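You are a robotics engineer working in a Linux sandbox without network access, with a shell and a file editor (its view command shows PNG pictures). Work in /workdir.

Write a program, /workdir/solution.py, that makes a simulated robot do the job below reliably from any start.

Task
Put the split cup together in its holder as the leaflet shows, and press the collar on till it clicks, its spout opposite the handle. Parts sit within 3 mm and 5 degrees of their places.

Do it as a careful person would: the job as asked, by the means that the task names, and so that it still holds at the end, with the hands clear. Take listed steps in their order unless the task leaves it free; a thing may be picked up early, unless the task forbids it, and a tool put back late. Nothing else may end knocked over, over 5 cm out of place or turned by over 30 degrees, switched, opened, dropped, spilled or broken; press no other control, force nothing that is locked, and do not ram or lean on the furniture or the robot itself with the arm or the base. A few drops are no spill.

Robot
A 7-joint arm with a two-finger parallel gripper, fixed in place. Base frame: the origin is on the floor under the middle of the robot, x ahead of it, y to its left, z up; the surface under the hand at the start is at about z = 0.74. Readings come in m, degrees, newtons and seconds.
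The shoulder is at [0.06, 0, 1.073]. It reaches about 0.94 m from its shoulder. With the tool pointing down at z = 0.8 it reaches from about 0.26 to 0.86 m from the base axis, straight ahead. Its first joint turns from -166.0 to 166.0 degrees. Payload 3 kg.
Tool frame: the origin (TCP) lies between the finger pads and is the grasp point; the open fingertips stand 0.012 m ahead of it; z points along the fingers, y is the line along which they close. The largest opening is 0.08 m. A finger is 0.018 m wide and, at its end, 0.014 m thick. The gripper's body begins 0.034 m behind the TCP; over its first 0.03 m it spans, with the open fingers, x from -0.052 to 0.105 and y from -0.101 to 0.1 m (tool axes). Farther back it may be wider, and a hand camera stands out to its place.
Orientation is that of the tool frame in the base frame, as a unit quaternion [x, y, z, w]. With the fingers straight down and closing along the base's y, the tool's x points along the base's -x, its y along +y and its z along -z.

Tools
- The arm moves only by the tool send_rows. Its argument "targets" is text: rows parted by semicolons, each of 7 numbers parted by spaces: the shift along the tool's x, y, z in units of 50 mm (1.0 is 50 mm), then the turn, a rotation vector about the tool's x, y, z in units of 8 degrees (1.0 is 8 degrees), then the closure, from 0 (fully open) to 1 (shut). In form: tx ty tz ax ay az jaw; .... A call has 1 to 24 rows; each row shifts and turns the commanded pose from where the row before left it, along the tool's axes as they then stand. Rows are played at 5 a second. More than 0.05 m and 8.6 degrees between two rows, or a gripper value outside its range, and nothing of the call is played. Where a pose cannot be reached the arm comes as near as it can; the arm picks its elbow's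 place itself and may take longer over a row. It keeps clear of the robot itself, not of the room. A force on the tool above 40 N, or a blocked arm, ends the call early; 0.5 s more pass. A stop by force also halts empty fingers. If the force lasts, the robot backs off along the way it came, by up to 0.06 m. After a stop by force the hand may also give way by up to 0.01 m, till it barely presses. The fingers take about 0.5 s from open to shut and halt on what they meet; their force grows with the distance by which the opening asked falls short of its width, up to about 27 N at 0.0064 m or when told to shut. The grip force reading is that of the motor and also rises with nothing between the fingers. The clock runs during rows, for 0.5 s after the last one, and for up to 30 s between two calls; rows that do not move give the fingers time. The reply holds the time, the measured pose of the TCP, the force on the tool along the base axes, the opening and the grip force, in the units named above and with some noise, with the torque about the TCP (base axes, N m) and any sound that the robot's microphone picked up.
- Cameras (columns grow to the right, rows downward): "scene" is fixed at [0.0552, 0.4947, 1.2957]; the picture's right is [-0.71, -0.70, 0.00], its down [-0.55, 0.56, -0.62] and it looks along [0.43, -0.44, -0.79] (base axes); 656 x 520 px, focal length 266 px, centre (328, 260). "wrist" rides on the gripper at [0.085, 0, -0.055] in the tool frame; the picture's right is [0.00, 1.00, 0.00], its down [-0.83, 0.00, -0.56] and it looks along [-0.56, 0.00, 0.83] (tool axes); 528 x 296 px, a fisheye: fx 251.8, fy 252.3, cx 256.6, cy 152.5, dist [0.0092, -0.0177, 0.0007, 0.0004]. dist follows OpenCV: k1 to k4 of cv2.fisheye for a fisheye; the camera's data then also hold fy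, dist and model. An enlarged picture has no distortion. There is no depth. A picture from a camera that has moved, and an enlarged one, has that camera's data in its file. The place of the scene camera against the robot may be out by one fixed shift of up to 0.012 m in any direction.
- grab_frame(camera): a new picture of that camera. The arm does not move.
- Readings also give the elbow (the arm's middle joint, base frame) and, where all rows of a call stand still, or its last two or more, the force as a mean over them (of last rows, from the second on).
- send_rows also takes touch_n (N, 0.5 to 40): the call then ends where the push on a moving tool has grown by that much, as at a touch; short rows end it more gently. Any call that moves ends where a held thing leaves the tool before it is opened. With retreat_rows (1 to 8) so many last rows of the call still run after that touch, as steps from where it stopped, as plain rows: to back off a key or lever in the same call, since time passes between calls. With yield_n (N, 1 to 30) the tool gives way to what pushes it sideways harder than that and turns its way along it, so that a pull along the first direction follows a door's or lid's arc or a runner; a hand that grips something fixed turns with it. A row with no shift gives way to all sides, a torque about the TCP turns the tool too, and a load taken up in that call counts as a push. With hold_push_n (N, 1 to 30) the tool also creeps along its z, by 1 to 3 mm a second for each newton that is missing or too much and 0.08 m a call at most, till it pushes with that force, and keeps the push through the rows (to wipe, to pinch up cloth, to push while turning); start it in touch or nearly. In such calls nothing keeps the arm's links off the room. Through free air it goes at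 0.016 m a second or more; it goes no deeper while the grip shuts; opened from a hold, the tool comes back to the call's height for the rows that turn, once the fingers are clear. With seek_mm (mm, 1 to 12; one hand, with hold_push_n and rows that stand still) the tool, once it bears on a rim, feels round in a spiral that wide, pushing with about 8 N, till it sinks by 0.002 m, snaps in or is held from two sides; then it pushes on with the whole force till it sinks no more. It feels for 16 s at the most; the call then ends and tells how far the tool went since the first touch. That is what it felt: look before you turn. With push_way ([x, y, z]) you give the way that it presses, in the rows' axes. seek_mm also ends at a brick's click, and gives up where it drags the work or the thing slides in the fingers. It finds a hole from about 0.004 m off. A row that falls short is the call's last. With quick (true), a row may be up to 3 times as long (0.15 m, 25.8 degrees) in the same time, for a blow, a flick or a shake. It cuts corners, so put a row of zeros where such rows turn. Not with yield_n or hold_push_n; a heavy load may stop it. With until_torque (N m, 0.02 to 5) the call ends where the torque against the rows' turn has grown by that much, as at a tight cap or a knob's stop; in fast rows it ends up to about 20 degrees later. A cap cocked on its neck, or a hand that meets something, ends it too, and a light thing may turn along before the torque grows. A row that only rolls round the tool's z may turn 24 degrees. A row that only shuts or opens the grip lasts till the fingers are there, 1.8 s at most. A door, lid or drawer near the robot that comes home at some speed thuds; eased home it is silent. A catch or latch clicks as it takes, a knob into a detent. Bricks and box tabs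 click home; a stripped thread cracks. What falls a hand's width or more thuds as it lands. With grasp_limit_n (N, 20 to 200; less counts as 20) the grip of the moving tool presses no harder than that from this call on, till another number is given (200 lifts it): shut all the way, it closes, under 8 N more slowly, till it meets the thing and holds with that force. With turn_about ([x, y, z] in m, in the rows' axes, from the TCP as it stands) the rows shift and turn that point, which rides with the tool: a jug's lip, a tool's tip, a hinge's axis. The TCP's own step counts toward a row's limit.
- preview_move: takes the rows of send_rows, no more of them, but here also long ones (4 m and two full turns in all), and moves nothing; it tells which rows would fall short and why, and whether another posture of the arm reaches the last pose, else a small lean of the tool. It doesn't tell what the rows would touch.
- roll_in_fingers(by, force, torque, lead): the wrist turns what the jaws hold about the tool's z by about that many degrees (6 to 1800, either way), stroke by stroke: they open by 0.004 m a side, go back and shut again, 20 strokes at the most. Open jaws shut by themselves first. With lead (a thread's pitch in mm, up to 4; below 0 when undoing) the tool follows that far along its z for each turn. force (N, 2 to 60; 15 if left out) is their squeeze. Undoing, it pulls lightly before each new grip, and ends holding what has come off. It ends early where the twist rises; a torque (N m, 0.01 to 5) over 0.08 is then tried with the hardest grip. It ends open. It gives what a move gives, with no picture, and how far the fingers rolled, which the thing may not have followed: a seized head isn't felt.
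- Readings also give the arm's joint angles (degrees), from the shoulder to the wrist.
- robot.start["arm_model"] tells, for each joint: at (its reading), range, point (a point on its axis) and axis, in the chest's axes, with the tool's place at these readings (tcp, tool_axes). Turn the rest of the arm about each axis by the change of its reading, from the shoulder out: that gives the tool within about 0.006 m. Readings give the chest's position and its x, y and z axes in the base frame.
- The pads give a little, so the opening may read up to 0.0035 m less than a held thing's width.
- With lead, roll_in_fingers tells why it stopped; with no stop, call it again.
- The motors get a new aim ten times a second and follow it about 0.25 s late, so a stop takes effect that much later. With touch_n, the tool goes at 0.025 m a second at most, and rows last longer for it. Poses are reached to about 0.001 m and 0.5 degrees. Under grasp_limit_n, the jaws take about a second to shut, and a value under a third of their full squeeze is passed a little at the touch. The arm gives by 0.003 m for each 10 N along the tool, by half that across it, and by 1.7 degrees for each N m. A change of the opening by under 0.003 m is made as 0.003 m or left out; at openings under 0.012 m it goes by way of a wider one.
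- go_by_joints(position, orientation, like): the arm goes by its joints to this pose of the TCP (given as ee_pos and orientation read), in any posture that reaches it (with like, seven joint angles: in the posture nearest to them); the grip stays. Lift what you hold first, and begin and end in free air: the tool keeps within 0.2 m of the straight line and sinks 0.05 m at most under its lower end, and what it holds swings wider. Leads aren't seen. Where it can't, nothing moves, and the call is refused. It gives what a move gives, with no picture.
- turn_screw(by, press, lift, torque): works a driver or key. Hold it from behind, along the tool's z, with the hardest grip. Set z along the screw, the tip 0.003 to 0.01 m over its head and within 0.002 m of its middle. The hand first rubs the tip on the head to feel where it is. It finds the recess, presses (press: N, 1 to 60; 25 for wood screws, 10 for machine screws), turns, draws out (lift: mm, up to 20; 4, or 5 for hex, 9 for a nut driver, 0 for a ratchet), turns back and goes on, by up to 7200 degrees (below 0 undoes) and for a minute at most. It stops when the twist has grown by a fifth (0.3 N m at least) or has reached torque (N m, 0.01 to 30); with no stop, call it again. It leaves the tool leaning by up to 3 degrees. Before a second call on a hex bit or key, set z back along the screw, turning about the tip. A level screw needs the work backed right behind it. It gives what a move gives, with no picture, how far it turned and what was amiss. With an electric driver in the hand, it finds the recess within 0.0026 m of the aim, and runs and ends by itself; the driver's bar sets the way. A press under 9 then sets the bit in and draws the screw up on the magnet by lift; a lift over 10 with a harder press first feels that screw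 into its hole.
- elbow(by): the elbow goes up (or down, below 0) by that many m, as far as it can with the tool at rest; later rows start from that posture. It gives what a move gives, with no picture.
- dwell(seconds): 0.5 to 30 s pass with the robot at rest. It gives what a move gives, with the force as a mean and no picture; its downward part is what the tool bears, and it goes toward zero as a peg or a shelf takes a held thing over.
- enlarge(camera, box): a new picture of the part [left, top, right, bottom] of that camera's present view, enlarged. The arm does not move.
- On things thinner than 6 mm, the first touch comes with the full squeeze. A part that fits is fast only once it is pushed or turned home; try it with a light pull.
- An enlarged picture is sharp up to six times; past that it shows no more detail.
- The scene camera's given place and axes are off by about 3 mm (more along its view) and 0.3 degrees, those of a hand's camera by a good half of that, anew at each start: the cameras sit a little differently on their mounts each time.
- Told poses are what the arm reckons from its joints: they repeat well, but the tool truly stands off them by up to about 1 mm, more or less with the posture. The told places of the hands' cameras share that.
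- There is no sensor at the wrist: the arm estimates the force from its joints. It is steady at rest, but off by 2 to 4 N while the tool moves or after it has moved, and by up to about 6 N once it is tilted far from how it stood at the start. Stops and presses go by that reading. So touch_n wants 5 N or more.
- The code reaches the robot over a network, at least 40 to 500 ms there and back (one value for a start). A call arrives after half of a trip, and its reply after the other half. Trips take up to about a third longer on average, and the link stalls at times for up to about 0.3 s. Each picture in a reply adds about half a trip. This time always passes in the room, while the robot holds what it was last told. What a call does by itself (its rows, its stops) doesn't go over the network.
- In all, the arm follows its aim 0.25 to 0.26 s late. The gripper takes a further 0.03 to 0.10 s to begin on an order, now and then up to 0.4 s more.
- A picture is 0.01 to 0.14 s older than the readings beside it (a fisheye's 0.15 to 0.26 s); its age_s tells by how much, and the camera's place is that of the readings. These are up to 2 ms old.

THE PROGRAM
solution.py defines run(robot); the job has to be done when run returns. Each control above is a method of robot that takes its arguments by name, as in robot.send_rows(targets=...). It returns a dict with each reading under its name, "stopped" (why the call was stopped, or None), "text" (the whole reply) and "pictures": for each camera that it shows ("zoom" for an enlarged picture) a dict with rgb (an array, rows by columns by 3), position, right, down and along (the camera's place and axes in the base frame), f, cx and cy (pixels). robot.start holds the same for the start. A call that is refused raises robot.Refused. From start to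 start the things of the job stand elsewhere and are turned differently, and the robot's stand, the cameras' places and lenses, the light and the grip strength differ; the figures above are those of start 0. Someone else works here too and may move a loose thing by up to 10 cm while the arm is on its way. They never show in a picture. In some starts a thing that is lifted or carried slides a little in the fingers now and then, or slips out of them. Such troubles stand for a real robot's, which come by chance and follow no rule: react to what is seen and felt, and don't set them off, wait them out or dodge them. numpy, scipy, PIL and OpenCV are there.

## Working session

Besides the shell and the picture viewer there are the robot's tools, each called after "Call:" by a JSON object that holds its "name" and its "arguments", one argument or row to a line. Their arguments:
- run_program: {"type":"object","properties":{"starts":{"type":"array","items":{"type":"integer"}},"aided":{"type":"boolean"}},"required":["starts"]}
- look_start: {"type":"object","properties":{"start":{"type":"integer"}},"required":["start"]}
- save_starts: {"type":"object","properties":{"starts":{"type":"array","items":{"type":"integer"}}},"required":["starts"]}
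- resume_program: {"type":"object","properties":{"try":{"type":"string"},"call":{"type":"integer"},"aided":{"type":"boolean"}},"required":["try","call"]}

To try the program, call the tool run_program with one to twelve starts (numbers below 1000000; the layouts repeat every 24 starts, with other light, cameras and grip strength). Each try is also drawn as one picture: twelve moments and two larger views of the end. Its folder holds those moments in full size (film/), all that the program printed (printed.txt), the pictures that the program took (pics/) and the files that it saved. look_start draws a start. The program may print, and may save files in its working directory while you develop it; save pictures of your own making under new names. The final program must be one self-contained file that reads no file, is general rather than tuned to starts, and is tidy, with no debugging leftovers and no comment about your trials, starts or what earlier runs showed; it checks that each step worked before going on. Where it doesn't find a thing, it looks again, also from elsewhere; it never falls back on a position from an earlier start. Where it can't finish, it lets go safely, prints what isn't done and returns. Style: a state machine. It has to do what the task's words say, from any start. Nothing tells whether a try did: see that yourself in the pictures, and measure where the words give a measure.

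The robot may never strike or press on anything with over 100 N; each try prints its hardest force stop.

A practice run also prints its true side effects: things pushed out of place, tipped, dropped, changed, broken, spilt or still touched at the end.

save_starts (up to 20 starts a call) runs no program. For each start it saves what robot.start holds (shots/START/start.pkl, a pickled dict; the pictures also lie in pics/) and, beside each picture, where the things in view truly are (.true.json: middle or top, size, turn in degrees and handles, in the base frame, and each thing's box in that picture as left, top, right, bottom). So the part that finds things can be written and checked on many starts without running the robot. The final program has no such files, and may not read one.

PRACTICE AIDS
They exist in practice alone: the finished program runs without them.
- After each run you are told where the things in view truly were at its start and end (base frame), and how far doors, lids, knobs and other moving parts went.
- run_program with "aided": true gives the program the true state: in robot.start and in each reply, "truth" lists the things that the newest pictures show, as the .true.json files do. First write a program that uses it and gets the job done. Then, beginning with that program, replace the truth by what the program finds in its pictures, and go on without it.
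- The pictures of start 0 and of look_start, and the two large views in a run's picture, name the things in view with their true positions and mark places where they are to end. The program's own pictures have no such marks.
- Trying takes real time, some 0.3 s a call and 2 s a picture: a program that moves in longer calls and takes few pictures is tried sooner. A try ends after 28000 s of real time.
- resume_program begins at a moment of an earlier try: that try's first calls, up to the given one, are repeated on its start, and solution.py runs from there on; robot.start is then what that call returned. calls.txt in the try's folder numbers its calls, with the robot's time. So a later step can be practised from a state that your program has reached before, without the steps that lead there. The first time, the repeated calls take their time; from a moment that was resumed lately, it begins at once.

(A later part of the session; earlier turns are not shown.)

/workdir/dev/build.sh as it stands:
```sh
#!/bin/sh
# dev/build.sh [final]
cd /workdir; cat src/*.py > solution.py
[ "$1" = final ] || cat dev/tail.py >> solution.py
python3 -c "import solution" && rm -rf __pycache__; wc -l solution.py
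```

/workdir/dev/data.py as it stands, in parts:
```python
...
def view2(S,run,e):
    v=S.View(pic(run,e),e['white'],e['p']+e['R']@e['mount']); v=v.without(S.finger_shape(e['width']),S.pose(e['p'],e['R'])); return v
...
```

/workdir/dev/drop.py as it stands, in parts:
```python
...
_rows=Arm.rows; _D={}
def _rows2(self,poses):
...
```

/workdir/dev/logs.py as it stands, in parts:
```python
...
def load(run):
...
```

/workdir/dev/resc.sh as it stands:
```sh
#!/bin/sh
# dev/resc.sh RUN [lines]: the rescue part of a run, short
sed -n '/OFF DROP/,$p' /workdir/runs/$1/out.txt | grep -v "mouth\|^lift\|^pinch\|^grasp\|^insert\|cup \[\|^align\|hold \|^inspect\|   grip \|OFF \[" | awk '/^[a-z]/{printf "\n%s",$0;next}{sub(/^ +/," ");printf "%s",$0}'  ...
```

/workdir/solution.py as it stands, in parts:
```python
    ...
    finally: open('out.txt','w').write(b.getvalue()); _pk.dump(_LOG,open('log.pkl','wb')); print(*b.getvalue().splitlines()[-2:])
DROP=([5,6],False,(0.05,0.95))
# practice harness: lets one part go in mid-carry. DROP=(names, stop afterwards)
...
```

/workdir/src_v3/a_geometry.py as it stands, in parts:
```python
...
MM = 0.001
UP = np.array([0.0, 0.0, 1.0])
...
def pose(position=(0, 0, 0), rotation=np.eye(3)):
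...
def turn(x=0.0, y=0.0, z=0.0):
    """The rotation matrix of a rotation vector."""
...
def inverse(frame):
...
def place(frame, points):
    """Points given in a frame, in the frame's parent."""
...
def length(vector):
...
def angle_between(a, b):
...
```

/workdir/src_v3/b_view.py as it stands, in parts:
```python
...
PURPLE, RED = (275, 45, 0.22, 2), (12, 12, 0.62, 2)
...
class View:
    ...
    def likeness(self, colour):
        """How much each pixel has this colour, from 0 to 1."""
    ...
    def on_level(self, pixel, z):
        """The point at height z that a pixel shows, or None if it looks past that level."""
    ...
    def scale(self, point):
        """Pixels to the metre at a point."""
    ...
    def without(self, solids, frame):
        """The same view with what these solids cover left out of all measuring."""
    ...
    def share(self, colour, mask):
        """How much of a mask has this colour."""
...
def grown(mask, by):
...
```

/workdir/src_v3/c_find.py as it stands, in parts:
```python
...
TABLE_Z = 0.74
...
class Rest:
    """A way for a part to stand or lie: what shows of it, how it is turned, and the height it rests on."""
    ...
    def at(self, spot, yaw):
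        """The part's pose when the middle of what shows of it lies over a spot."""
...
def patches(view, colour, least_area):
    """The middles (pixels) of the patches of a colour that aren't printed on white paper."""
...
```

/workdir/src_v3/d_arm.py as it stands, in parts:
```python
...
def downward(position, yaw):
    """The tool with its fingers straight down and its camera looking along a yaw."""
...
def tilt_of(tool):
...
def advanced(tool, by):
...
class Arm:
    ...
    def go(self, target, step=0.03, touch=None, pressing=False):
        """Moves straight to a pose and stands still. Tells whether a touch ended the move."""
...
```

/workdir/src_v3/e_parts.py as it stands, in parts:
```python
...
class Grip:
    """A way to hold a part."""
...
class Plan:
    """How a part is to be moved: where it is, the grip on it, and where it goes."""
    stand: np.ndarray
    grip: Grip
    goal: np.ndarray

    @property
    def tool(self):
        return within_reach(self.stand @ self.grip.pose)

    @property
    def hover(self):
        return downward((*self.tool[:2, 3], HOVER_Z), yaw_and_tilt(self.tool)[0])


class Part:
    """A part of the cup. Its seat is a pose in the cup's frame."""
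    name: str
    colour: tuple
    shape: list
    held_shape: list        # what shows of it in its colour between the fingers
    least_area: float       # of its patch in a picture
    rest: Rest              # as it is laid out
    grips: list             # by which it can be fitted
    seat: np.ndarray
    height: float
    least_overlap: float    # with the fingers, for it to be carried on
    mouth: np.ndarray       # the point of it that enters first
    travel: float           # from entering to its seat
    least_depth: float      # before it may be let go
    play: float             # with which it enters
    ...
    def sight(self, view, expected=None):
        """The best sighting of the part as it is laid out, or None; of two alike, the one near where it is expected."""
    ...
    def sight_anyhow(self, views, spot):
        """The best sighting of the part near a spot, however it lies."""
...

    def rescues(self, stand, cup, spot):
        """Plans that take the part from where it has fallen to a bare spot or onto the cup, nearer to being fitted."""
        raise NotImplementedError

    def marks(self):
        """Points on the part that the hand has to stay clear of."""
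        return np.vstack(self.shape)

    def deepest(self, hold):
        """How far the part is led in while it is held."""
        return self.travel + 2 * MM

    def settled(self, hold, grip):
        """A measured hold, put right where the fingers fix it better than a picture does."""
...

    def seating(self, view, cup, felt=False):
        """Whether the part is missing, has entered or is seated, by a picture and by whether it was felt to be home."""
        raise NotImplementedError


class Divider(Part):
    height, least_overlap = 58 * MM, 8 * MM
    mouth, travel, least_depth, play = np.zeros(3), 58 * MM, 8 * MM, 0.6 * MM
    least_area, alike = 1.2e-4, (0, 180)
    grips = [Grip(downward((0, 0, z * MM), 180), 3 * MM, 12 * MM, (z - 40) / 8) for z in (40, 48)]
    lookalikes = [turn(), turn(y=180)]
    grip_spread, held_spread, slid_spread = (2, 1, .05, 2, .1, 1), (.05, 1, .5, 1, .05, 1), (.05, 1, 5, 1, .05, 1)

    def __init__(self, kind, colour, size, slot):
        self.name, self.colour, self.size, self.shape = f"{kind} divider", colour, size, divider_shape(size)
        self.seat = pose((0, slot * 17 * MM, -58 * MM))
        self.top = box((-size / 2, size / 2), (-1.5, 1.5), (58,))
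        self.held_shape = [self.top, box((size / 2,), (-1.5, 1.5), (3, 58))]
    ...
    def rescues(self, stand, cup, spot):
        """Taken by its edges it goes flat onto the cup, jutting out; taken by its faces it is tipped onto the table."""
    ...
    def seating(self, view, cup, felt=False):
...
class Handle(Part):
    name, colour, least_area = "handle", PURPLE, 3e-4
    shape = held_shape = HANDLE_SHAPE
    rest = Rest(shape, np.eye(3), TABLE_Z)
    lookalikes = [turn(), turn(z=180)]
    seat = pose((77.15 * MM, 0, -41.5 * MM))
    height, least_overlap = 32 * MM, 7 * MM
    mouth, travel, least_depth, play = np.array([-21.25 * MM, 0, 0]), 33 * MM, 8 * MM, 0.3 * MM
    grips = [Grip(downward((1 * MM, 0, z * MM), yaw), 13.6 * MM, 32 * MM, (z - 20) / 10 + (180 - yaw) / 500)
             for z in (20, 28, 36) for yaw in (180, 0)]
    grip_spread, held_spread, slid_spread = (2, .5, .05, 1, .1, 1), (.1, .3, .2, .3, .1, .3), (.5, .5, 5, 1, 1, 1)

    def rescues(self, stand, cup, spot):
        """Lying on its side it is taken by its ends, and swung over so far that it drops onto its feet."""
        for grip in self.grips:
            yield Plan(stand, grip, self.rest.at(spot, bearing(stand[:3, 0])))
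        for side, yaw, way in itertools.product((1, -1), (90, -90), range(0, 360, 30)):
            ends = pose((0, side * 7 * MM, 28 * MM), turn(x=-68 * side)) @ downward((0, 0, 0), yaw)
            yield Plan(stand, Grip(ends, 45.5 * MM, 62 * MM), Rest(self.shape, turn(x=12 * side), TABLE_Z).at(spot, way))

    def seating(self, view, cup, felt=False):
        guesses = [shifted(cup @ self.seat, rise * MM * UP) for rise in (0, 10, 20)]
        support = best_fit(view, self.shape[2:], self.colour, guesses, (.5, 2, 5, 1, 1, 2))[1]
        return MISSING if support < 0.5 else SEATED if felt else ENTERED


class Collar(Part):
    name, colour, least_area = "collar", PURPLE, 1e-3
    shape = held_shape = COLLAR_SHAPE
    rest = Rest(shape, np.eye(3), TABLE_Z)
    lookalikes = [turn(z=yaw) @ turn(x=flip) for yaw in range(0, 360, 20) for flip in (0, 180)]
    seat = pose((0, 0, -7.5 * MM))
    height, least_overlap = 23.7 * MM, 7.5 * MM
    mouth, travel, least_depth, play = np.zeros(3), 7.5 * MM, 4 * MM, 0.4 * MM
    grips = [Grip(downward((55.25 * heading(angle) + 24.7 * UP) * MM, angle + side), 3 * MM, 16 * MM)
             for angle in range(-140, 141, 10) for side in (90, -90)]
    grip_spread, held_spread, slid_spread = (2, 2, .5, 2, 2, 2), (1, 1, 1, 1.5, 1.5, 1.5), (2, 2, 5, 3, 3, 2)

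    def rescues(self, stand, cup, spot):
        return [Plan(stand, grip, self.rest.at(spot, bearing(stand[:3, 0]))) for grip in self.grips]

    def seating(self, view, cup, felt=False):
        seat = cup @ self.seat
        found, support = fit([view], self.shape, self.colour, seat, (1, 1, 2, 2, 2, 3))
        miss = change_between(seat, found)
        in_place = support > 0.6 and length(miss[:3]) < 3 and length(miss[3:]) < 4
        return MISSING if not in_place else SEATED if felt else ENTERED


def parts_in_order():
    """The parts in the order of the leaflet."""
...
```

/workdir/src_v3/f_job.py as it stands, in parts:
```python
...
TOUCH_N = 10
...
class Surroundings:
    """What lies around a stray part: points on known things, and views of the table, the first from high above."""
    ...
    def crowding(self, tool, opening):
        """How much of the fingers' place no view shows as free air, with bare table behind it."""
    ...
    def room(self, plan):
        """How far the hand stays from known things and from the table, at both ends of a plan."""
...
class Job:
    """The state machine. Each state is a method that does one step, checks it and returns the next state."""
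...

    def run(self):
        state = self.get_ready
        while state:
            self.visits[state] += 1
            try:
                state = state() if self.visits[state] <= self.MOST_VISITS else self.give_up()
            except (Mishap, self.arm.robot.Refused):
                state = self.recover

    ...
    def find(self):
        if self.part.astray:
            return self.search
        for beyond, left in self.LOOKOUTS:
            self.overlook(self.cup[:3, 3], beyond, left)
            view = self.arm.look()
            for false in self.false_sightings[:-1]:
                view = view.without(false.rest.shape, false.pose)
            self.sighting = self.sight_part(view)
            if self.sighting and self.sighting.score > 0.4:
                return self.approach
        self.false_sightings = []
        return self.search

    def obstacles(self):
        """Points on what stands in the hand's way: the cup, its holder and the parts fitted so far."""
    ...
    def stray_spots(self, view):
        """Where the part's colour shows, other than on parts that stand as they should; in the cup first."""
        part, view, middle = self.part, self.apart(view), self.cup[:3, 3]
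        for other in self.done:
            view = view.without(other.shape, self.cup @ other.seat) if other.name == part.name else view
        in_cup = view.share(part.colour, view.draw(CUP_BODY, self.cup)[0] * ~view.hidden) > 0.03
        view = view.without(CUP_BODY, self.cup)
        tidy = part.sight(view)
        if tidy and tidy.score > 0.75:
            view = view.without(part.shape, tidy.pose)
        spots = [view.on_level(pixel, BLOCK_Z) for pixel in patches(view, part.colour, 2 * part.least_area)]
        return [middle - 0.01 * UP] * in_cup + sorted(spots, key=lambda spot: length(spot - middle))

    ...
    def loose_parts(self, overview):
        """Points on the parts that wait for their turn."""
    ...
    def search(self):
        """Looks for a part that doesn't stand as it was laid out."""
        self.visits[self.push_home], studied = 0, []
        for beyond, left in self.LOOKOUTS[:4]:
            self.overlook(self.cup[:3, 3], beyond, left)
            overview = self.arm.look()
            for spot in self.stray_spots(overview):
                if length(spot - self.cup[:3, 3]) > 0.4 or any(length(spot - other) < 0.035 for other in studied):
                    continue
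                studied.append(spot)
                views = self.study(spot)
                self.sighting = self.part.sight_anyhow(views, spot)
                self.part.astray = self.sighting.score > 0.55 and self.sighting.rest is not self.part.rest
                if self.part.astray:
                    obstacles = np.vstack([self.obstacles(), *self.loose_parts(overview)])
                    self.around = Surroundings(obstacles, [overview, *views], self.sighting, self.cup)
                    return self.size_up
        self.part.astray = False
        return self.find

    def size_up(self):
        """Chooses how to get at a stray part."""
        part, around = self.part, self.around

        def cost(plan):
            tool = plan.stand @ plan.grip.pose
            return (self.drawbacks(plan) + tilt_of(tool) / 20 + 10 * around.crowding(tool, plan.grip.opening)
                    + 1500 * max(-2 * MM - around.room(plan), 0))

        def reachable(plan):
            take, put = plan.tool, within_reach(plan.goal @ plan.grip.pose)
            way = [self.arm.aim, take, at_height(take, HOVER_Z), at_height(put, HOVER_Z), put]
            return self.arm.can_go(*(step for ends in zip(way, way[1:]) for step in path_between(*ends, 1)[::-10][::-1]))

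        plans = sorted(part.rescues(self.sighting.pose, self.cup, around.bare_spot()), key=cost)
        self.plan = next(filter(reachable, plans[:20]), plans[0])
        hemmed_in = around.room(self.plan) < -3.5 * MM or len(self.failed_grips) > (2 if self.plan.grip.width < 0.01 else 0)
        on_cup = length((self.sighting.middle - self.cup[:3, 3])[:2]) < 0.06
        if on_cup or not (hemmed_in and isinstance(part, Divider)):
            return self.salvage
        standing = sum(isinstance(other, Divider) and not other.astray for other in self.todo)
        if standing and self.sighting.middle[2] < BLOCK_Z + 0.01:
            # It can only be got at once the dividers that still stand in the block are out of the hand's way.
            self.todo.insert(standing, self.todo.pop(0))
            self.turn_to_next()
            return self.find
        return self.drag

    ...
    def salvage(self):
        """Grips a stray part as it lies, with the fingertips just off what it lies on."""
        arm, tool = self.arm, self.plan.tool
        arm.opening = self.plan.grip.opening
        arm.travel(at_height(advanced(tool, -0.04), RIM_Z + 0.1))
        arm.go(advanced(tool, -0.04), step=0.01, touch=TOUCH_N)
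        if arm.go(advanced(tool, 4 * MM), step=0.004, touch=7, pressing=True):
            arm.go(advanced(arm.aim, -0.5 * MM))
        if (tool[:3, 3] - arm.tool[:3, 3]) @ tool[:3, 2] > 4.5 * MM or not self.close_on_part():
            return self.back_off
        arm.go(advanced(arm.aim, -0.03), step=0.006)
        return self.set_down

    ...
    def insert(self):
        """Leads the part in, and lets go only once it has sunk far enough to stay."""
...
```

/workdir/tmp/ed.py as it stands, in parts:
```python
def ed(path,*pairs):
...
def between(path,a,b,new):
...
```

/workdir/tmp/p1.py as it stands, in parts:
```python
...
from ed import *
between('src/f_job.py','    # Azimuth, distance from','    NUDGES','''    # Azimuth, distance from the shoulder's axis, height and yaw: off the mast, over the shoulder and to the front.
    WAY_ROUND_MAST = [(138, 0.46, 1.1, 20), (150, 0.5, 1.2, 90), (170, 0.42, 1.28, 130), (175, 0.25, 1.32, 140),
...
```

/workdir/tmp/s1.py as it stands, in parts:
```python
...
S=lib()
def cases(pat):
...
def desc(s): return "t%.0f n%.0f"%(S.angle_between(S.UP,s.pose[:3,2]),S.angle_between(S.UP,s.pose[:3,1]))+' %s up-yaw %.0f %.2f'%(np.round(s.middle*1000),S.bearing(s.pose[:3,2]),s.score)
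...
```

```bash
cd /workdir; python3 - <<'E'
import sys; sys.path.insert(0,'tmp')
from ed import *
between('src/e_parts.py','''    def rescues(self, stand, cup, spot):
        """Lying on its side''','''    def seating(self, view, cup, felt=False):
        guesses = [shifted''','''    def rescues(self, stand, cup, spot):
        """It is taken across any of its sides and set down on its feet, else on its side, else as it lay."""
        sides = [((0, 0, 22), turn(z=90), 45.5), ((14, 0, 22), turn(), 13.6), ((17.5, 0, 16), turn(x=90), 31.7)]
        aims = [(turn(x=roll + by), abs(roll) / 18) for roll in (0, 90, -90) for by in (0, 12, -12)] + [(stand[:3, :3], 10)]
        for (point, across, width), swing, yaw, back in itertools.product(sides, np.arange(16) * 22.5, (0, 180), (0, 7)):
            tool = pose(np.array(point) * MM, across @ turn(y=swing)) @ downward(back * MM * UP, yaw)
            for rotation, drawback in aims if tilt_of(stand @ tool) < 50 else []:
                tilt = tilt_of(pose(rotation=rotation) @ tool)
                grip = Grip(tool, width * MM, (width + 16) * MM, drawback + tilt / 40 + back / 14)
                for way in range(0, 360, 30) if tilt < 58 else []:
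                    yield Plan(stand, grip, Rest(self.shape, rotation, TABLE_Z).at(spot, way))

''')
ed('src/f_job.py',
'''    def run(self):
        state = self.get_ready''','''    @property
    def elusive(self):
        """Whether the handle or the collar has escaped the usual grips so often that it had better be moved first."""
        return len(self.failed_grips) > 2 and not isinstance(self.part, Divider)

    def run(self):
        state = self.get_ready''',
'''        if self.part.astray:
            return self.search
        for beyond''','''        if self.part.astray or self.elusive:
            return self.search
        for beyond''',
'''        tidy = part.sight(view)
        if tidy and tidy.score > 0.75:''','''        tidy = part.sight(view) if isinstance(part, Divider) else None
        if tidy and tidy.score > 0.75:''',
'''patches(view, part.colour, 2 * part.least_area)]''','''patches(view, part.colour, part.least_stray_area)]''',
'''                self.part.astray = self.sighting.score > 0.55 and self.sighting.rest is not self.part.rest
''','''                tumbled = self.sighting.rest is not self.part.rest
                self.part.astray = self.sighting.score > 0.55 and (tumbled or self.elusive)
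''',
'''        self.part.astray = False
        return self.find

    def size_up''','''        self.part.astray, self.failed_grips = False, []
        return self.find

    def size_up''',
'''        self.plan = next(filter(reachable, plans[:20]), plans[0])
        hemmed_in = around.room(self.plan) < -3.5 * MM or len(self.failed_grips) > (2 if self.plan.grip.width < 0.01 else 0)
        on_cup = length((self.sighting.middle - self.cup[:3, 3])[:2]) < 0.06
        if on_cup or not (hemmed_in and isinstance(part, Divider)):
            return self.salvage
''','''        self.plan = next(filter(reachable, plans[:20]), plans[0])
        if not isinstance(part, Divider):
            return self.salvage if around.room(self.plan) > -10 * MM else self.search
        hemmed_in = around.room(self.plan) < -3.5 * MM or len(self.failed_grips) > (2 if self.plan.grip.width < 0.01 else 0)
        on_cup = length((self.sighting.middle - self.cup[:3, 3])[:2]) < 0.06
        if on_cup or not hemmed_in:
            return self.salvage
''',
'''        arm.go(advanced(tool, -0.04), step=0.01, touch=TOUCH_N)
        if arm.go(advanced(tool, 4''','''        if arm.go(advanced(tool, -0.04), step=0.01, touch=TOUCH_N):
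            return self.back_off
        if arm.go(advanced(tool, 4''')
ed('src/e_parts.py','''    least_area: float       # of its patch in a picture
''','''    least_area: float       # of its patch in a picture,
    least_stray_area: float  # and of one that is worth a close look after a slip
''','''    least_area, alike = 1.2e-4, (0, 180)
''','''    least_area, least_stray_area, alike = 1.2e-4, 2.4e-4, (0, 180)
''','''    name, colour, least_area = "handle", PURPLE, 3e-4
''','''    name, colour, least_area, least_stray_area = "handle", PURPLE, 3e-4, 1.2e-4
''','''    name, colour, least_area = "collar", PURPLE, 1e-3
''','''    name, colour, least_area, least_stray_area = "collar", PURPLE, 1e-3, 2e-3
''')
E
cat > tmp/s5.py <<'E'
import sys; sys.path.insert(0,'tmp')
from s1 import *
def job(cup,e):
    j=S.Job.__new__(S.Job); P=S.parts_in_order(); j.todo=P[5:]; j.done=P[:5]; j.cup=cup; j.failed_grips=[]
    t=S.pose(e['p'],e['R']); j.arm=type('A',(),dict(tool=t,aim=t,can_go=lambda *a:True)); return j
run='runs/046_start6'; L=load(run)
for e in [e for e in L if e['tag'].startswith('search') and e['cam']=='wrist'][:4]:
    j=job(e['cup'],e); print(np.round(np.array(j.stray_spots(view2(S,run,e)))*1000).tolist())
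for pat in('046_start5','046_start9'):
  for run,es,sp,part in list(cases(pat))[:1]:
    L=load(run); ov=[e for e in L if e['n']<es[0]['n'] and e['cam']=='wrist'][-1]
    V=[view2(S,run,e) for e in es]; O=view2(S,run,ov); j=job(es[0]['cup'],es[-1])
    t=time.time(); j.sighting=part.sight_anyhow(V,sp); t1=time.time(); lp=j.loose_parts(O); t2=time.time()
    print(run,desc(j.sighting),[np.round(p.mean(0)*1000).tolist() for p in lp])
    j.around=S.Surroundings(np.vstack([j.obstacles(),*lp]),[O,*V],j.sighting,j.cup); r=j.size_up(); p=j.plan; t3=time.time()
    print('  ',r.__name__,np.round(p.grip.pose[:3,3]*1000),p.grip.width,'tilt',round(S.tilt_of(p.tool)),round(S.tilt_of(p.goal@p.grip.pose)),'room',round(j.around.room(p)*1000,1),'crowd',round(j.around.crowding(p.tool,p.grip.opening),2),np.round(p.goal[:3,3]*1000),'up',round(S.angle_between(S.UP,p.goal[:3,2])),len(list(part.rescues(j.sighting.pose,j.cup,sp))),t3-t2)
E
python3 tmp/s5.py
```

```text
[]
[]
[[715.0, 305.0, 762.0]]
[]
runs/046_start5 t180 n90 [142. 493. 756.] up-yaw -139 0.88 [[363.0, 597.0, 750.0]]
   salvage [-0. -3. 16.] 0.0455 tilt 22 22 room 1.1 crowd 0.0 [245. 431. 772.] up 180 864 1.239091396331787
runs/046_start9 t89 n2 [574. 293. 748.] up-yaw 134 0.96 [[666.0, 201.0, 750.0]]
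   salvage [18.  7. 16.] 0.0317 tilt 2 0 room 1.7 crowd 0.0 [464. 404. 748.] up 90 2112 2.8469350337982178
```

```bash
cd /workdir; dev/build.sh && (echo "DROP=([5,6],False,(0.05,0.95))"; cat dev/drop.py) >> solution.py; sed -i 's/^DROP=(\[5,6\]/DROP=([5,5]/' solution.py; grep -n "^DROP" solution.py
```

```text
1599 solution.py
1600:DROP=([5,5],False,(0.05,0.95))
```

Call:
{"name": "run_program", "arguments": {
  "starts": [2,5,6,9,11,12]
}}

```text
start 2: the program ran to its end; ended at 400 s after 254 calls; force stops 0; side effects: none; picture: runs/047_start2/film.png
truly, at the start (base frame, m): short divider middle [0.521, 0.583, 0.775], turned -17.0 degrees; medium divider middle [0.492, 0.491, 0.775], turned -17.0 degrees; long divider middle [0.53, 0.613, 0.775], turned -17.0 degrees; medium divider middle [0.511, 0.552, 0.775], turned -17.0 degrees; short divider middle [0.502, 0.522, 0.775], turned -17.0 degrees; slide-in handle middle [0.617, 0.28, 0.756], turned 173.0 degrees; spout collar middle [0.788, 0.325, 0.752], turned -160.0 degrees; split cup body middle [0.669, 0.444, 0.777], turned -45.0 degrees; slotted block middle [0.511, 0.552, 0.751], turned -17.0 degrees
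truly, at the end (base frame, m): short divider middle [0.642, 0.423, 0.779], turned 134.0 degrees; medium divider middle [0.678, 0.458, 0.779], turned 134.0 degrees; long divider middle [0.666, 0.447, 0.779], turned 134.0 degrees; medium divider middle [0.654, 0.435, 0.779], turned 134.0 degrees; short divider middle [0.69, 0.471, 0.779], turned 134.0 degrees; slide-in handle middle [0.719, 0.391, 0.782], turned -46.0 degrees; spout collar middle [0.663, 0.45, 0.812], turned -46.0 degrees; split cup body middle [0.669, 0.444, 0.777], turned -46.0 degrees; slotted block middle [0.511, 0.551, 0.751], turned -18.0 degrees; split cup leaflet middle [0.852, 0.645, 0.873], turned -62.0 degrees
Done: the dividers and the handle are in their seats, and the collar has clicked. END t400 calls 254

start 5: the program ran to its end; ended at 371 s after 230 calls; force stops 0; side effects: none; picture: runs/047_start5/film.png
truly, at the start (base frame, m): short divider middle [0.003, 0.524, 0.775], turned 0.0 degrees; medium divider middle [0.003, 0.428, 0.775], turned 0.0 degrees; long divider middle [0.004, 0.556, 0.775], turned 0.0 degrees; medium divider middle [0.003, 0.492, 0.775], turned 0.0 degrees; short divider middle [0.003, 0.46, 0.775], turned 0.0 degrees; slide-in handle middle [0.198, 0.479, 0.756], turned 177.0 degrees; spout collar middle [0.36, 0.595, 0.752], turned 44.0 degrees; split cup body middle [0.159, 0.587, 0.777], turned 0.0 degrees
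truly, at the end (base frame, m): short divider middle [0.156, 0.553, 0.779], turned -180.0 degrees; medium divider middle [0.155, 0.604, 0.779], turned 0.0 degrees; long divider middle [0.156, 0.587, 0.779], turned -180.0 degrees; medium divider middle [0.155, 0.571, 0.779], turned 0.0 degrees; short divider middle [0.155, 0.621, 0.779], turned -180.0 degrees; slide-in handle middle [0.232, 0.588, 0.782], turned 0.0 degrees; spout collar middle [0.151, 0.587, 0.812], turned 0.0 degrees; split cup body middle [0.159, 0.587, 0.777], turned 0.0 degrees; slotted block middle [0.003, 0.493, 0.751], turned 0.0 degrees; split cup leaflet middle [0.172, 0.924, 0.873], turned -5.0 degrees
Done: the dividers and the handle are in their seats, and the collar has clicked. END t371 calls 230

start 6: the program ran to its end; ended at 432 s after 275 calls; force stops 0; side effects: none; picture: runs/047_start6/film.png
truly, at the start (base frame, m): short divider middle [0.499, 0.544, 0.775], turned -38.0 degrees; medium divider middle [0.44, 0.469, 0.775], turned -38.0 degrees; long divider middle [0.519, 0.569, 0.775], turned -38.0 degrees; medium divider middle [0.479, 0.519, 0.775], turned -38.0 degrees; short divider middle [0.459, 0.494, 0.775], turned -38.0 degrees; slide-in handle middle [0.738, 0.199, 0.756], turned -117.0 degrees; spout collar middle [0.801, 0.318, 0.752], turned -158.0 degrees
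truly, at the end (base frame, m): short divider middle [0.642, 0.423, 0.779], turned 135.0 degrees; medium divider middle [0.678, 0.46, 0.779], turned 135.0 degrees; long divider middle [0.667, 0.447, 0.779], turned 135.0 degrees; medium divider middle [0.654, 0.436, 0.779], turned 135.0 degrees; short divider middle [0.691, 0.471, 0.779], turned 135.0 degrees; slide-in handle middle [0.721, 0.393, 0.782], turned -45.0 degrees; spout collar middle [0.664, 0.45, 0.812], turned -45.0 degrees; split cup body middle [0.669, 0.444, 0.777], turned -45.0 degrees; slotted block middle [0.48, 0.519, 0.751], turned -38.0 degrees; split cup leaflet middle [0.867, 0.635, 0.873], turned -45.0 degrees
Done: the dividers and the handle are in their seats, and the collar has clicked. END t432 calls 275

start 9: the program ran to its end; ended at 499 s after 276 calls; force stops 0; side effects: none; picture: runs/047_start9/film.png
truly, at the start (base frame, m): short divider middle [0.549, 0.558, 0.775], turned -80.0 degrees; medium divider middle [0.454, 0.542, 0.775], turned -80.0 degrees; long divider middle [0.58, 0.564, 0.775], turned -80.0 degrees; medium divider middle [0.517, 0.553, 0.775], turned -80.0 degrees; short divider middle [0.486, 0.547, 0.775], turned -80.0 degrees; slide-in handle middle [0.495, 0.366, 0.756], turned 91.0 degrees; spout collar middle [0.663, 0.202, 0.752], turned -26.0 degrees; pouring strainer middle [0.235, 0.581, 0.757], turned -45.0 degrees; slotted block middle [0.517, 0.553, 0.751], turned -80.0 degrees; drip tray middle [0.359, 0.705, 0.747], turned -45.0 degrees
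truly, at the end (base frame, m): short divider middle [0.608, 0.387, 0.779], turned -45.0 degrees; medium divider middle [0.643, 0.424, 0.779], turned -45.0 degrees; long divider middle [0.632, 0.411, 0.779], turned -45.0 degrees; medium divider middle [0.619, 0.399, 0.779], turned -45.0 degrees; short divider middle [0.655, 0.435, 0.779], turned -45.0 degrees; slide-in handle middle [0.686, 0.358, 0.782], turned -45.0 degrees; spout collar middle [0.628, 0.414, 0.812], turned -45.0 degrees; split cup body middle [0.634, 0.409, 0.777], turned -45.0 degrees; slotted block middle [0.517, 0.553, 0.751], turned -80.0 degrees; split cup leaflet middle [0.83, 0.575, 0.873], turned -35.0 degrees
Done: the dividers and the handle are in their seats, and the collar has clicked. END t499 calls 276

start 11: the program ran to its end; ended at 397 s after 231 calls; force stops 0; side effects: none; picture: runs/047_start11/film.png
truly, at the start (base frame, m): short divider middle [0.345, 0.526, 0.775], turned -10.0 degrees; medium divider middle [0.329, 0.431, 0.775], turned -10.0 degrees; long divider middle [0.351, 0.557, 0.775], turned -10.0 degrees; medium divider middle [0.34, 0.494, 0.775], turned -10.0 degrees; short divider middle [0.335, 0.463, 0.775], turned -10.0 degrees; slide-in handle middle [0.571, 0.271, 0.756], turned -83.0 degrees; spout collar middle [0.688, 0.353, 0.752], turned 135.0 degrees; split cup body middle [0.528, 0.444, 0.777], turned -45.0 degrees; slotted block middle [0.34, 0.494, 0.751], turned -10.0 degrees
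truly, at the end (base frame, m): short divider middle [0.501, 0.423, 0.779], turned 136.0 degrees; medium divider middle [0.536, 0.46, 0.779], turned 136.0 degrees; long divider middle [0.524, 0.447, 0.779], turned 136.0 degrees; medium divider middle [0.513, 0.435, 0.779], turned 136.0 degrees; short divider middle [0.548, 0.472, 0.779], turned 136.0 degrees; slide-in handle middle [0.58, 0.394, 0.782], turned -44.0 degrees; spout collar middle [0.522, 0.45, 0.812], turned -44.0 degrees; split cup body middle [0.528, 0.444, 0.777], turned -44.0 degrees; slotted block middle [0.34, 0.494, 0.751], turned -10.0 degrees; split cup leaflet middle [0.75, 0.63, 0.873], turned -55.0 degrees
Done: the dividers and the handle are in their seats, and the collar has clicked. END t397 calls 231

start 12: the program ran to its end; ended at 577 s after 300 calls; force stops 0; side effects: none; picture: runs/047_start12/film.png
truly, at the start (base frame, m): short divider middle [0.118, 0.65, 0.775], turned 2.0 degrees; medium divider middle [0.121, 0.554, 0.775], turned 2.0 degrees; long divider middle [0.117, 0.682, 0.775], turned 2.0 degrees; medium divider middle [0.119, 0.618, 0.775], turned 2.0 degrees; short divider middle [0.12, 0.586, 0.775], turned 2.0 degrees; slide-in handle middle [0.286, 0.488, 0.756], turned 20.0 degrees; spout collar middle [0.442, 0.605, 0.752], turned -4.0 degrees; slotted block middle [0.119, 0.618, 0.751], turned 2.0 degrees; split cup body middle [0.259, 0.637, 0.777], turned 0.0 degrees; pouring strainer middle [-0.145, 0.477, 0.757], turned 0.0 degrees
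truly, at the end (base frame, m): short divider middle [0.256, 0.671, 0.779], turned 180.0 degrees; medium divider middle [0.256, 0.654, 0.779], turned -180.0 degrees; long divider middle [0.255, 0.637, 0.779], turned -180.0 degrees; medium divider middle [0.256, 0.62, 0.779], turned 180.0 degrees; short divider middle [0.256, 0.603, 0.779], turned 180.0 degrees; slide-in handle middle [0.332, 0.638, 0.782], turned 0.0 degrees; spout collar middle [0.251, 0.637, 0.812], turned -1.0 degrees; split cup body middle [0.259, 0.637, 0.777], turned 0.0 degrees; slotted block middle [0.119, 0.618, 0.751], turned 2.0 degrees; split cup leaflet middle [0.206, 0.939, 0.873], turned 5.0 degrees
Done: the dividers and the handle are in their seats, and the collar has clicked. END t577 calls 300
```

```bash
cd /workdir; for k in 2 5 6 9 11 12; do echo "== $k"; dev/resc.sh 047_start$k 22 | cut -c1-170; done
```

```text
== 2
 OFF DROP handle 5 22 HEARD thud [-0.3, 1.7, -1.6]
recover handle #143 t215
find handle #146 t218 Q [2.3, 56.5, 47.9, 75.9, -42.7, 66, -79.8]
search handle #146 t218 Q [2.3, 56.5, 47.9, 75.9, -42.7, 66, -79.8]
recover handle #161 t251
find handle #164 t258 Q [3.2, 55.9, 46.6, 75.7, -41.3, 65.6, -80.4] sight t0 n90 [646, 321, 756] -179 0.89
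approach handle #166 t261 sight t0 n90 [647, 321, 756] -179 0.96
put_back handle #175 t274
search handle #181 t285 sight t0 n90 [647, 321, 756] -179 0.94
find handle #196 t312 Q [-14, -16.5, 49.2, 138.6, 15.7, 53.4, -12] sight t0 n90 [647, 320, 756] -179 0.89
approach handle #198 t314 Q [-11.1, 21.5, 52.5, 107.6, -19.4, 60.4, 12.7] sight t0 n90 [647, 321, 755] -179 0.97
find collar #221 t347 Q [0.9, 57.7, 50.5, 76.2, -45.6, 66.8, -78.2] sight t0 n90 [787, 326, 751] -160 0.88
approach collar #223 t351 Q [-9, 20.4, 50, 107.8, -17.9, 60.1, 11.9] sight t0 n90 [788, 326, 752] -160 0.93
press collar #243 t382 Q [2.3, 56.6, 48.1, 75.8, -42.9, 66.1, -79] touch [-0.2, 0.3, -10.5] [0.5, 2.4, 1.7] HEARD snap [-6, -1.6, 20.5]
finish  #253 t399 Q [3.5, 55.4, 45.8, 76.1, -40.6, 65.3, -80]Done: thes and the handle are in their seats, and the collar has clicked.END t400 calls 254

== 5
 OFF DROP handle 3 24 HEARD thud [-0.4, 0.4, -0.3]
recover handle #149 t229 Q [20, 45.4, 59.4, 110.2, -49.1, 54.4, -76.3]
find handle #152 t231 Q [18.7, 40.3, 63.4, 117.7, -47.3, 52.3, -71.6]
search handle #152 t231 Q [18.7, 40.3, 63.4, 117.7, -47.3, 52.3, -71.6]
recover handle #172 t276
find handle #174 t280 sight t0 n90 [203, 493, 756] -157 0.84
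approach handle #176 t284 sight t0 n90 [202, 493, 757] -157 0.92
find collar #197 t317 Q [27.8, 31.3, 52.4, 119, -35.2, 46.4, -78.3] sight t0 n90 [361, 595, 751] 41 0.86
approach collar #199 t321 Q [22.4, -22.4, 56.5, 139.7, 22.8, 55.1, -17.4] sight t0 n90 [360, 595, 752] 44 0.97
press collar #220 t352 Q [26.4, 32.4, 54, 118.8, -36.5, 47, -77.6] touch [-0.5, 0.4, -9.4] [-2, 1, 1] HEARD snap [-3, -6.2, 22]
finish  #229 t369 Q [27.5, 31.1, 52.6, 119.4, -35.1, 45.9, -78.9]Done: thes and the handle are in their seats, and the collar has clicked.END t371 calls 230

== 6
 OFF DROP handle 5 12 HEARD thud [0.9, -0.3, 0.5]
recover handle #150 t227 Q [4.7, 64.6, 45.7, 62.8, -44, 68.5, -87]
find handle #153 t230 Q [2.6, 56.5, 47.7, 75.6, -42.5, 65.9, -80.5]
search handle #153 t230 Q [2.6, 56.5, 47.7, 75.6, -42.5, 65.9, -80.5] sight t0 n90 [728, 289, 757] -83 0.93
find handle #167 t260 Q [-16.4, -17.5, 51.6, 138.5, 17, 53.6, -12.8] sight t0 n90 [728, 289, 756] -84 0.8
approach handle #179 t279 sight t0 n90 [728, 289, 756] -83 0.92 touch [0.3, -0.9, -16.3] [1.2, 0.9, 1.6]
back_off handle #183 t290
find handle #186 t294 Q [-8.7, 57.1, 45.3, 79.3, -43.1, 61.4, -52.7] sight t0 n90 [727, 290, 756] -84 0.82
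approach handle #191 t300 Q [1, 27.5, 55.8, 102.5, -25.6, 63.5, 16.1] sight t0 n90 [728, 288, 757] -83 0.92 touch [-0.7, -1.2, -7.2] [0.2, 1, 1.2]
back_off handle #195 t311
find handle #198 t314 Q [-8.8, 57.3, 45.3, 79.1, -43, 61, -52.8] sight t0 n90 [729, 289, 756] -83 0.81
approach handle #211 t335 sight t0 n90 [728, 289, 757] -83 0.94
find collar #240 t374 Q [0.5, 59.4, 52.4, 74.7, -47.3, 68.4, -79.3] sight t0 n90 [802, 321, 751] -158 0.87
approach collar #242 t378 Q [-12.4, 22.1, 54.1, 107.5, -20.4, 60.7, 13.4] sight t0 n90 [802, 320, 752] -158 0.92
press collar #263 t411 Q [1.5, 58, 50.1, 75.1, -44.8, 67.2, -79.4] touch [-0.4, 0.2, -10] [1.1, -1.2, 0.8] HEARD snap [-8.8, -7.7, 25.3]
finish  #274 t430 Q [2.6, 56.5, 47.7, 75.7, -42.8, 65.9, -80]Done: thes and the handle are in their seats, and the collar has clicked.END t432 calls 275

== 9
 OFF DROP handle 9 21
recover handle #147 t226
search handle #151 t235 sight t90 n1 [537, 286, 748] -160 0.94
size_up handle #159 t253 Q [-21.6, 23.9, 51.9, 124, -27, 44.2, -83.5] plan [18, 7, 16] w 0.0317 tilt 1 goal [458, 397, 748]
salvage handle #160 t253 Q [-21.6, 23.9, 51.9, 124, -27, 44.2, -83.5]
set_down handle #165 t274 Q [-18.1, 42.3, 45.6, 124.6, -56.3, 35.2, -131.4]
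search handle #172 t287 Q [-11.7, 37.9, 58.9, 123.9, -47.6, 45.3, -131.2] sight t90 n1 [450, 412, 748] -150 0.94
size_up handle #182 t307 Q [-17.7, 36.2, 65.3, 120.5, -43.3, 51.3, -73.4] plan [0, 6, 25] w 0.0455 tilt 22 goal [447, 410, 742]
salvage handle #183 t307 Q [-17.7, 36.2, 65.3, 120.5, -43.3, 51.3, -73.4] touch [-0.9, -0, -4.8] [-0.3, 3, -1.7]
set_down handle #190 t335
search handle #199 t360 sight t0 n90 [448, 410, 756] 120 0.94
find handle #215 t394 sight t0 n90 [448, 410, 756] 120 0.85
approach handle #217 t397 sight t0 n90 [448, 410, 757] 120 0.95
find collar #242 t441 sight t0 n90 [663, 203, 751] -25 0.88
approach collar #244 t446 sight t0 n90 [662, 203, 752] -26 0.94
press collar #265 t478 touch [-0.4, 0.5, -9.2] [-0.6, 0, 0.4] HEARD snap [-5.6, -3.6, 20.6]
finish  #275 t497Done: thes and the handle are in their seats, and the collar has clicked.END t499 calls 276

== 11
 OFF DROP handle 1 8 HEARD thud [0.1, 0.5, 0.7]
recover handle #155 t257
search handle #158 t260 sight t0 n90 [582, 341, 756] -82 0.91
find handle #173 t296 sight t0 n90 [582, 340, 756] -82 0.82
approach handle #175 t299 sight t0 n90 [582, 340, 757] -82 0.98
find collar #196 t331 sight t0 n90 [687, 353, 751] 135 0.89
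approach collar #198 t336 sight t0 n90 [688, 353, 753] 135 0.97
press collar #221 t378 touch [-0.2, -0.2, -9.5] [-1, 0.3, 2.5] HEARD snap [-6.2, -6.6, 22.4]
finish  #230 t395Done: thes and the handle are in their seats, and the collar has clicked.END t397 calls 231

== 12
 OFF DROP handle 4 9 HEARD thud [-0.2, -1.6, -1]
recover handle #162 t286
search handle #165 t290 sight t90 n178 [287, 483, 748] -6 0.94
size_up handle #173 t308 Q [15.7, 17.4, 47.3, 129.5, -19.9, 40, -88.5] plan [-0, -7, 22] w 0.0455 tilt 2 goal [358, 488, 748]
salvage handle #174 t308 Q [15.7, 17.4, 47.3, 129.5, -19.9, 40, -88.5] touch [-0.5, -0.1, -2.5] [-0.3, -1.1, 0.8]
set_down handle #180 t332 touch [0.2, 0.1, -1] [-0.8, -0.6, 0.6]
search handle #187 t348 Q [8.3, 32.1, 50.9, 124.5, -39, 40.8, -124.1] sight t89 n178 [345, 480, 748] 120 0.92
size_up handle #196 t368 Q [-5.4, 32.7, 65.1, 123.9, -40.3, 48.9, -74.8] plan [-0, -6, 25] w 0.0455 tilt 22 goal [342, 478, 742]
salvage handle #197 t368 Q [-5.4, 32.7, 65.1, 123.9, -40.3, 48.9, -74.8] touch [-0.4, -0.3, -4] [0.1, 0.6, 1.8]
set_down handle #203 t394 touch [1.4, -0.1, -0.2] [0.8, 2, 4.5]
search handle #211 t413 sight t56 n117 [58, 861, 795] -7 0.19
find handle #234 t469 sight t0 n90 [343, 478, 756] -59 0.79
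approach handle #236 t472 sight t0 n90 [343, 479, 757] -60 0.98
find collar #265 t515 sight t0 n90 [441, 603, 751] -1 0.86
approach collar #267 t520 sight t0 n90 [441, 604, 752] -4 0.92
press collar #290 t557 touch [-0.3, -0, -8.8] [0, -0.6, 1] HEARD snap [-0.9, -7.3, 19.7]
finish  #299 t575Done: thes and the handle are in their seats, and the collar has clicked.END t577 calls 300
```

```bash
cd /workdir; cat dev/data.py | head -50; cat > tmp/s6.py <<'E'
import sys; sys.path.insert(0,'tmp')
from s1 import *
import cv2
rows=[]
for run in sorted(glob.glob('runs/04[4-7]_start*')):
    L=load(run)
    es=[e for e in L if e['cam']=='wrist' and e['tag'].startswith('search')]
    for e in es[:4]:
        v=view2(S,run,e).without(S.CUP_BODY,e['cup'])
        for nm,col in(('P',S.PURPLE),('R',S.RED),('T',S.TEAL),('Y',S.YELLOW)):
            c=np.uint8((v.likeness(col)>.5)&~v.hidden); n,lab,st,mid=cv2.connectedComponentsWithStats(c)
            for l in range(1,n):
                sp=v.on_level(mid[l],S.TABLE_Z+.02)
                if sp is None: continue
                a=st[l,4]/v.scale(sp)**2
                if a<(1.2e-4 if nm=='P' else 2.4e-4) or np.linalg.norm(sp-e['cup'][:3,3])>.4: continue
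                m=np.uint8(lab==l)
                g=[v.share(S.GREY,(S.grown(m,b)>S.grown(m,3))&~v.hidden) for b in(6,20)]
                w=v.share(S.BARE_WOOD,(S.grown(m,20)>S.grown(m,3))&~v.hidden)
                loc=S.place(S.inverse(e['cup']),sp)
                rows.append((run[5:],nm,a*1e4,*g,w,loc[0],loc[1]))
pickle.dump(rows,open('tmp/s6.pkl','wb'))
import matplotlib; matplotlib.use('Agg'); import matplotlib.pyplot as P
E
python3 tmp/s6.py 2>&1 | tail -1; python3 - <<'E'
import pickle,numpy as np
R=pickle.load(open('/workdir/tmp/s6.pkl','rb'))
print(len(R))
A=[r for r in R if r[3]<.6]
print('pass now',len(A))
for r in A:
    if r[4]>.25 or r[7]>.17: print(r[0],r[1],np.round(r[2:],2))
E
```

```text
import sys,glob,numpy as np,cv2
sys.path.insert(0,'/workdir/dev')
from logs import load,pic
from mont import mont
ns={}
def lib(*names):
    import types
    m=types.ModuleType('sol'); sys.modules['sol']=m
    exec(compile(''.join(open(f).read() for f in sorted(glob.glob('/workdir/src/*.py')) if not names or f.split('/')[-1][0] in names),'sol','exec'),m.__dict__); return m
RUNS=sorted(glob.glob('/workdir/runs/011_start[23]')+glob.glob('/workdir/runs/012_*')+glob.glob('/workdir/runs/014_*')+glob.glob('/workdir/runs/015_*'),key=lambda r:int(r.split('start')[-1]))
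def tpose(S,t):
    n=t['name']; R=S.turn(z=t['yaw']); c=np.array(t['centre'],float)
    if 'cup body' in n: c=c-0.0045*R[:,0]; c[2]=0.808
    elif 'collar' in n: c=c+0.0042*R[:,0]; c[2]-=0.012
    elif 'handle' in n: c[2]-=0.016
    elif 'divider' in n: c[2]-=0.029
    return S.pose(c,R)
def tfind(e,name,near=None):
    L=[t for t in e['truth'] or [] if name in t['name']]
    if near is not None: L.sort(key=lambda t:np.linalg.norm(np.array(t['centre'])-near))
    return L
import pickle
def getview(S,run,e,cal=True):
    off,W=pickle.load(open('/workdir/tmp/cal.pkl','rb'))[run]
    v=S.View(pic(run,e),W,e['p']+e['R']@(off+[.085,0,-.055])); v=v.without(S.finger_shape(e['width']),S.pose(e['p'],e['R'])); return v
def overlay(S,v,shape,F,colour,k=2,crop=True,text=''):
    im=cv2.resize(np.clip(v.rgb,0,255).astype(np.uint8),None,fx=k,fy=k,interpolation=cv2.INTER_CUBIC)
    p,n=v.outline(shape,F); uv=v.project(S.place(F,p))
    if len(p)==0: return im
    o,c=v.edges(uv,n,colour,4)
    for u,oo,cc in zip(uv,o,c):
        cv2.circle(im,tuple(int(x*16) for x in (u+.5)*k-.5),20,(0,255,0) if cc>.15 and abs(oo)<.75 else (255,255,0) if cc>.15 and abs(oo)<1.5 else (255,0,0),-1,cv2.LINE_AA,4)
    if crop:
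        lo=np.maximum(uv.min(0)-20,0).astype(int)*k; hi=(uv.max(0)+20).astype(int)*k; im=im[lo[1]:hi[1],lo[0]:hi[0]].copy()
    cv2.putText(im,text,(4,20),0,.7,(255,0,0),2)
    return im
def rel(S,A,B):
    D=np.linalg.inv(A)@B; return np.r_[D[:3,3]*1000,S.rotation_vector(D[:3,:3])]
np.set_printoptions(precision=2,suppress=True,linewidth=200)
def view2(S,run,e):
    v=S.View(pic(run,e),e['white'],e['p']+e['R']@e['mount']); v=v.without(S.finger_shape(e['width']),S.pose(e['p'],e['R'])); return v
def entries(run,tag): return [e for e in load(run) if e['tag'].startswith(tag)]
ModuleNotFoundError: No module named 'matplotlib'
718
pass now 396
044_start3 P [6.49 0.58 0.65 0.   0.03 0.32]
044_start4 P [ 3.64  0.59  0.85  0.01 -0.07  0.25]
044_start4 R [17.81  0.17  0.27  0.45 -0.13  0.11]
044_start5 P [7.97 0.54 0.67 0.   0.06 0.36]
045_start10 P [7.07 0.59 0.82 0.   0.06 0.34]
046_start2 P [1.37 0.37 0.27 0.04 0.   0.35]
047_start12 P [ 2.49  0.6   0.78  0.01 -0.19  0.25]
047_start12 P [ 4.695e+01  1.400e-01  2.500e-01  7.200e-01  1.800e-01 -4.000e-02]
047_start2 P [ 2.13  0.34  0.24  0.04 -0.    0.34]
047_start5 P [48.07  0.2   0.3   0.7   0.2   0.  ]
047_start5 P [ 4.312e+01  1.700e-01  2.700e-01  7.200e-01  2.000e-01 -1.000e-02]
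047_start5 P [1.32 0.27 0.27 0.   0.09 0.32]
```

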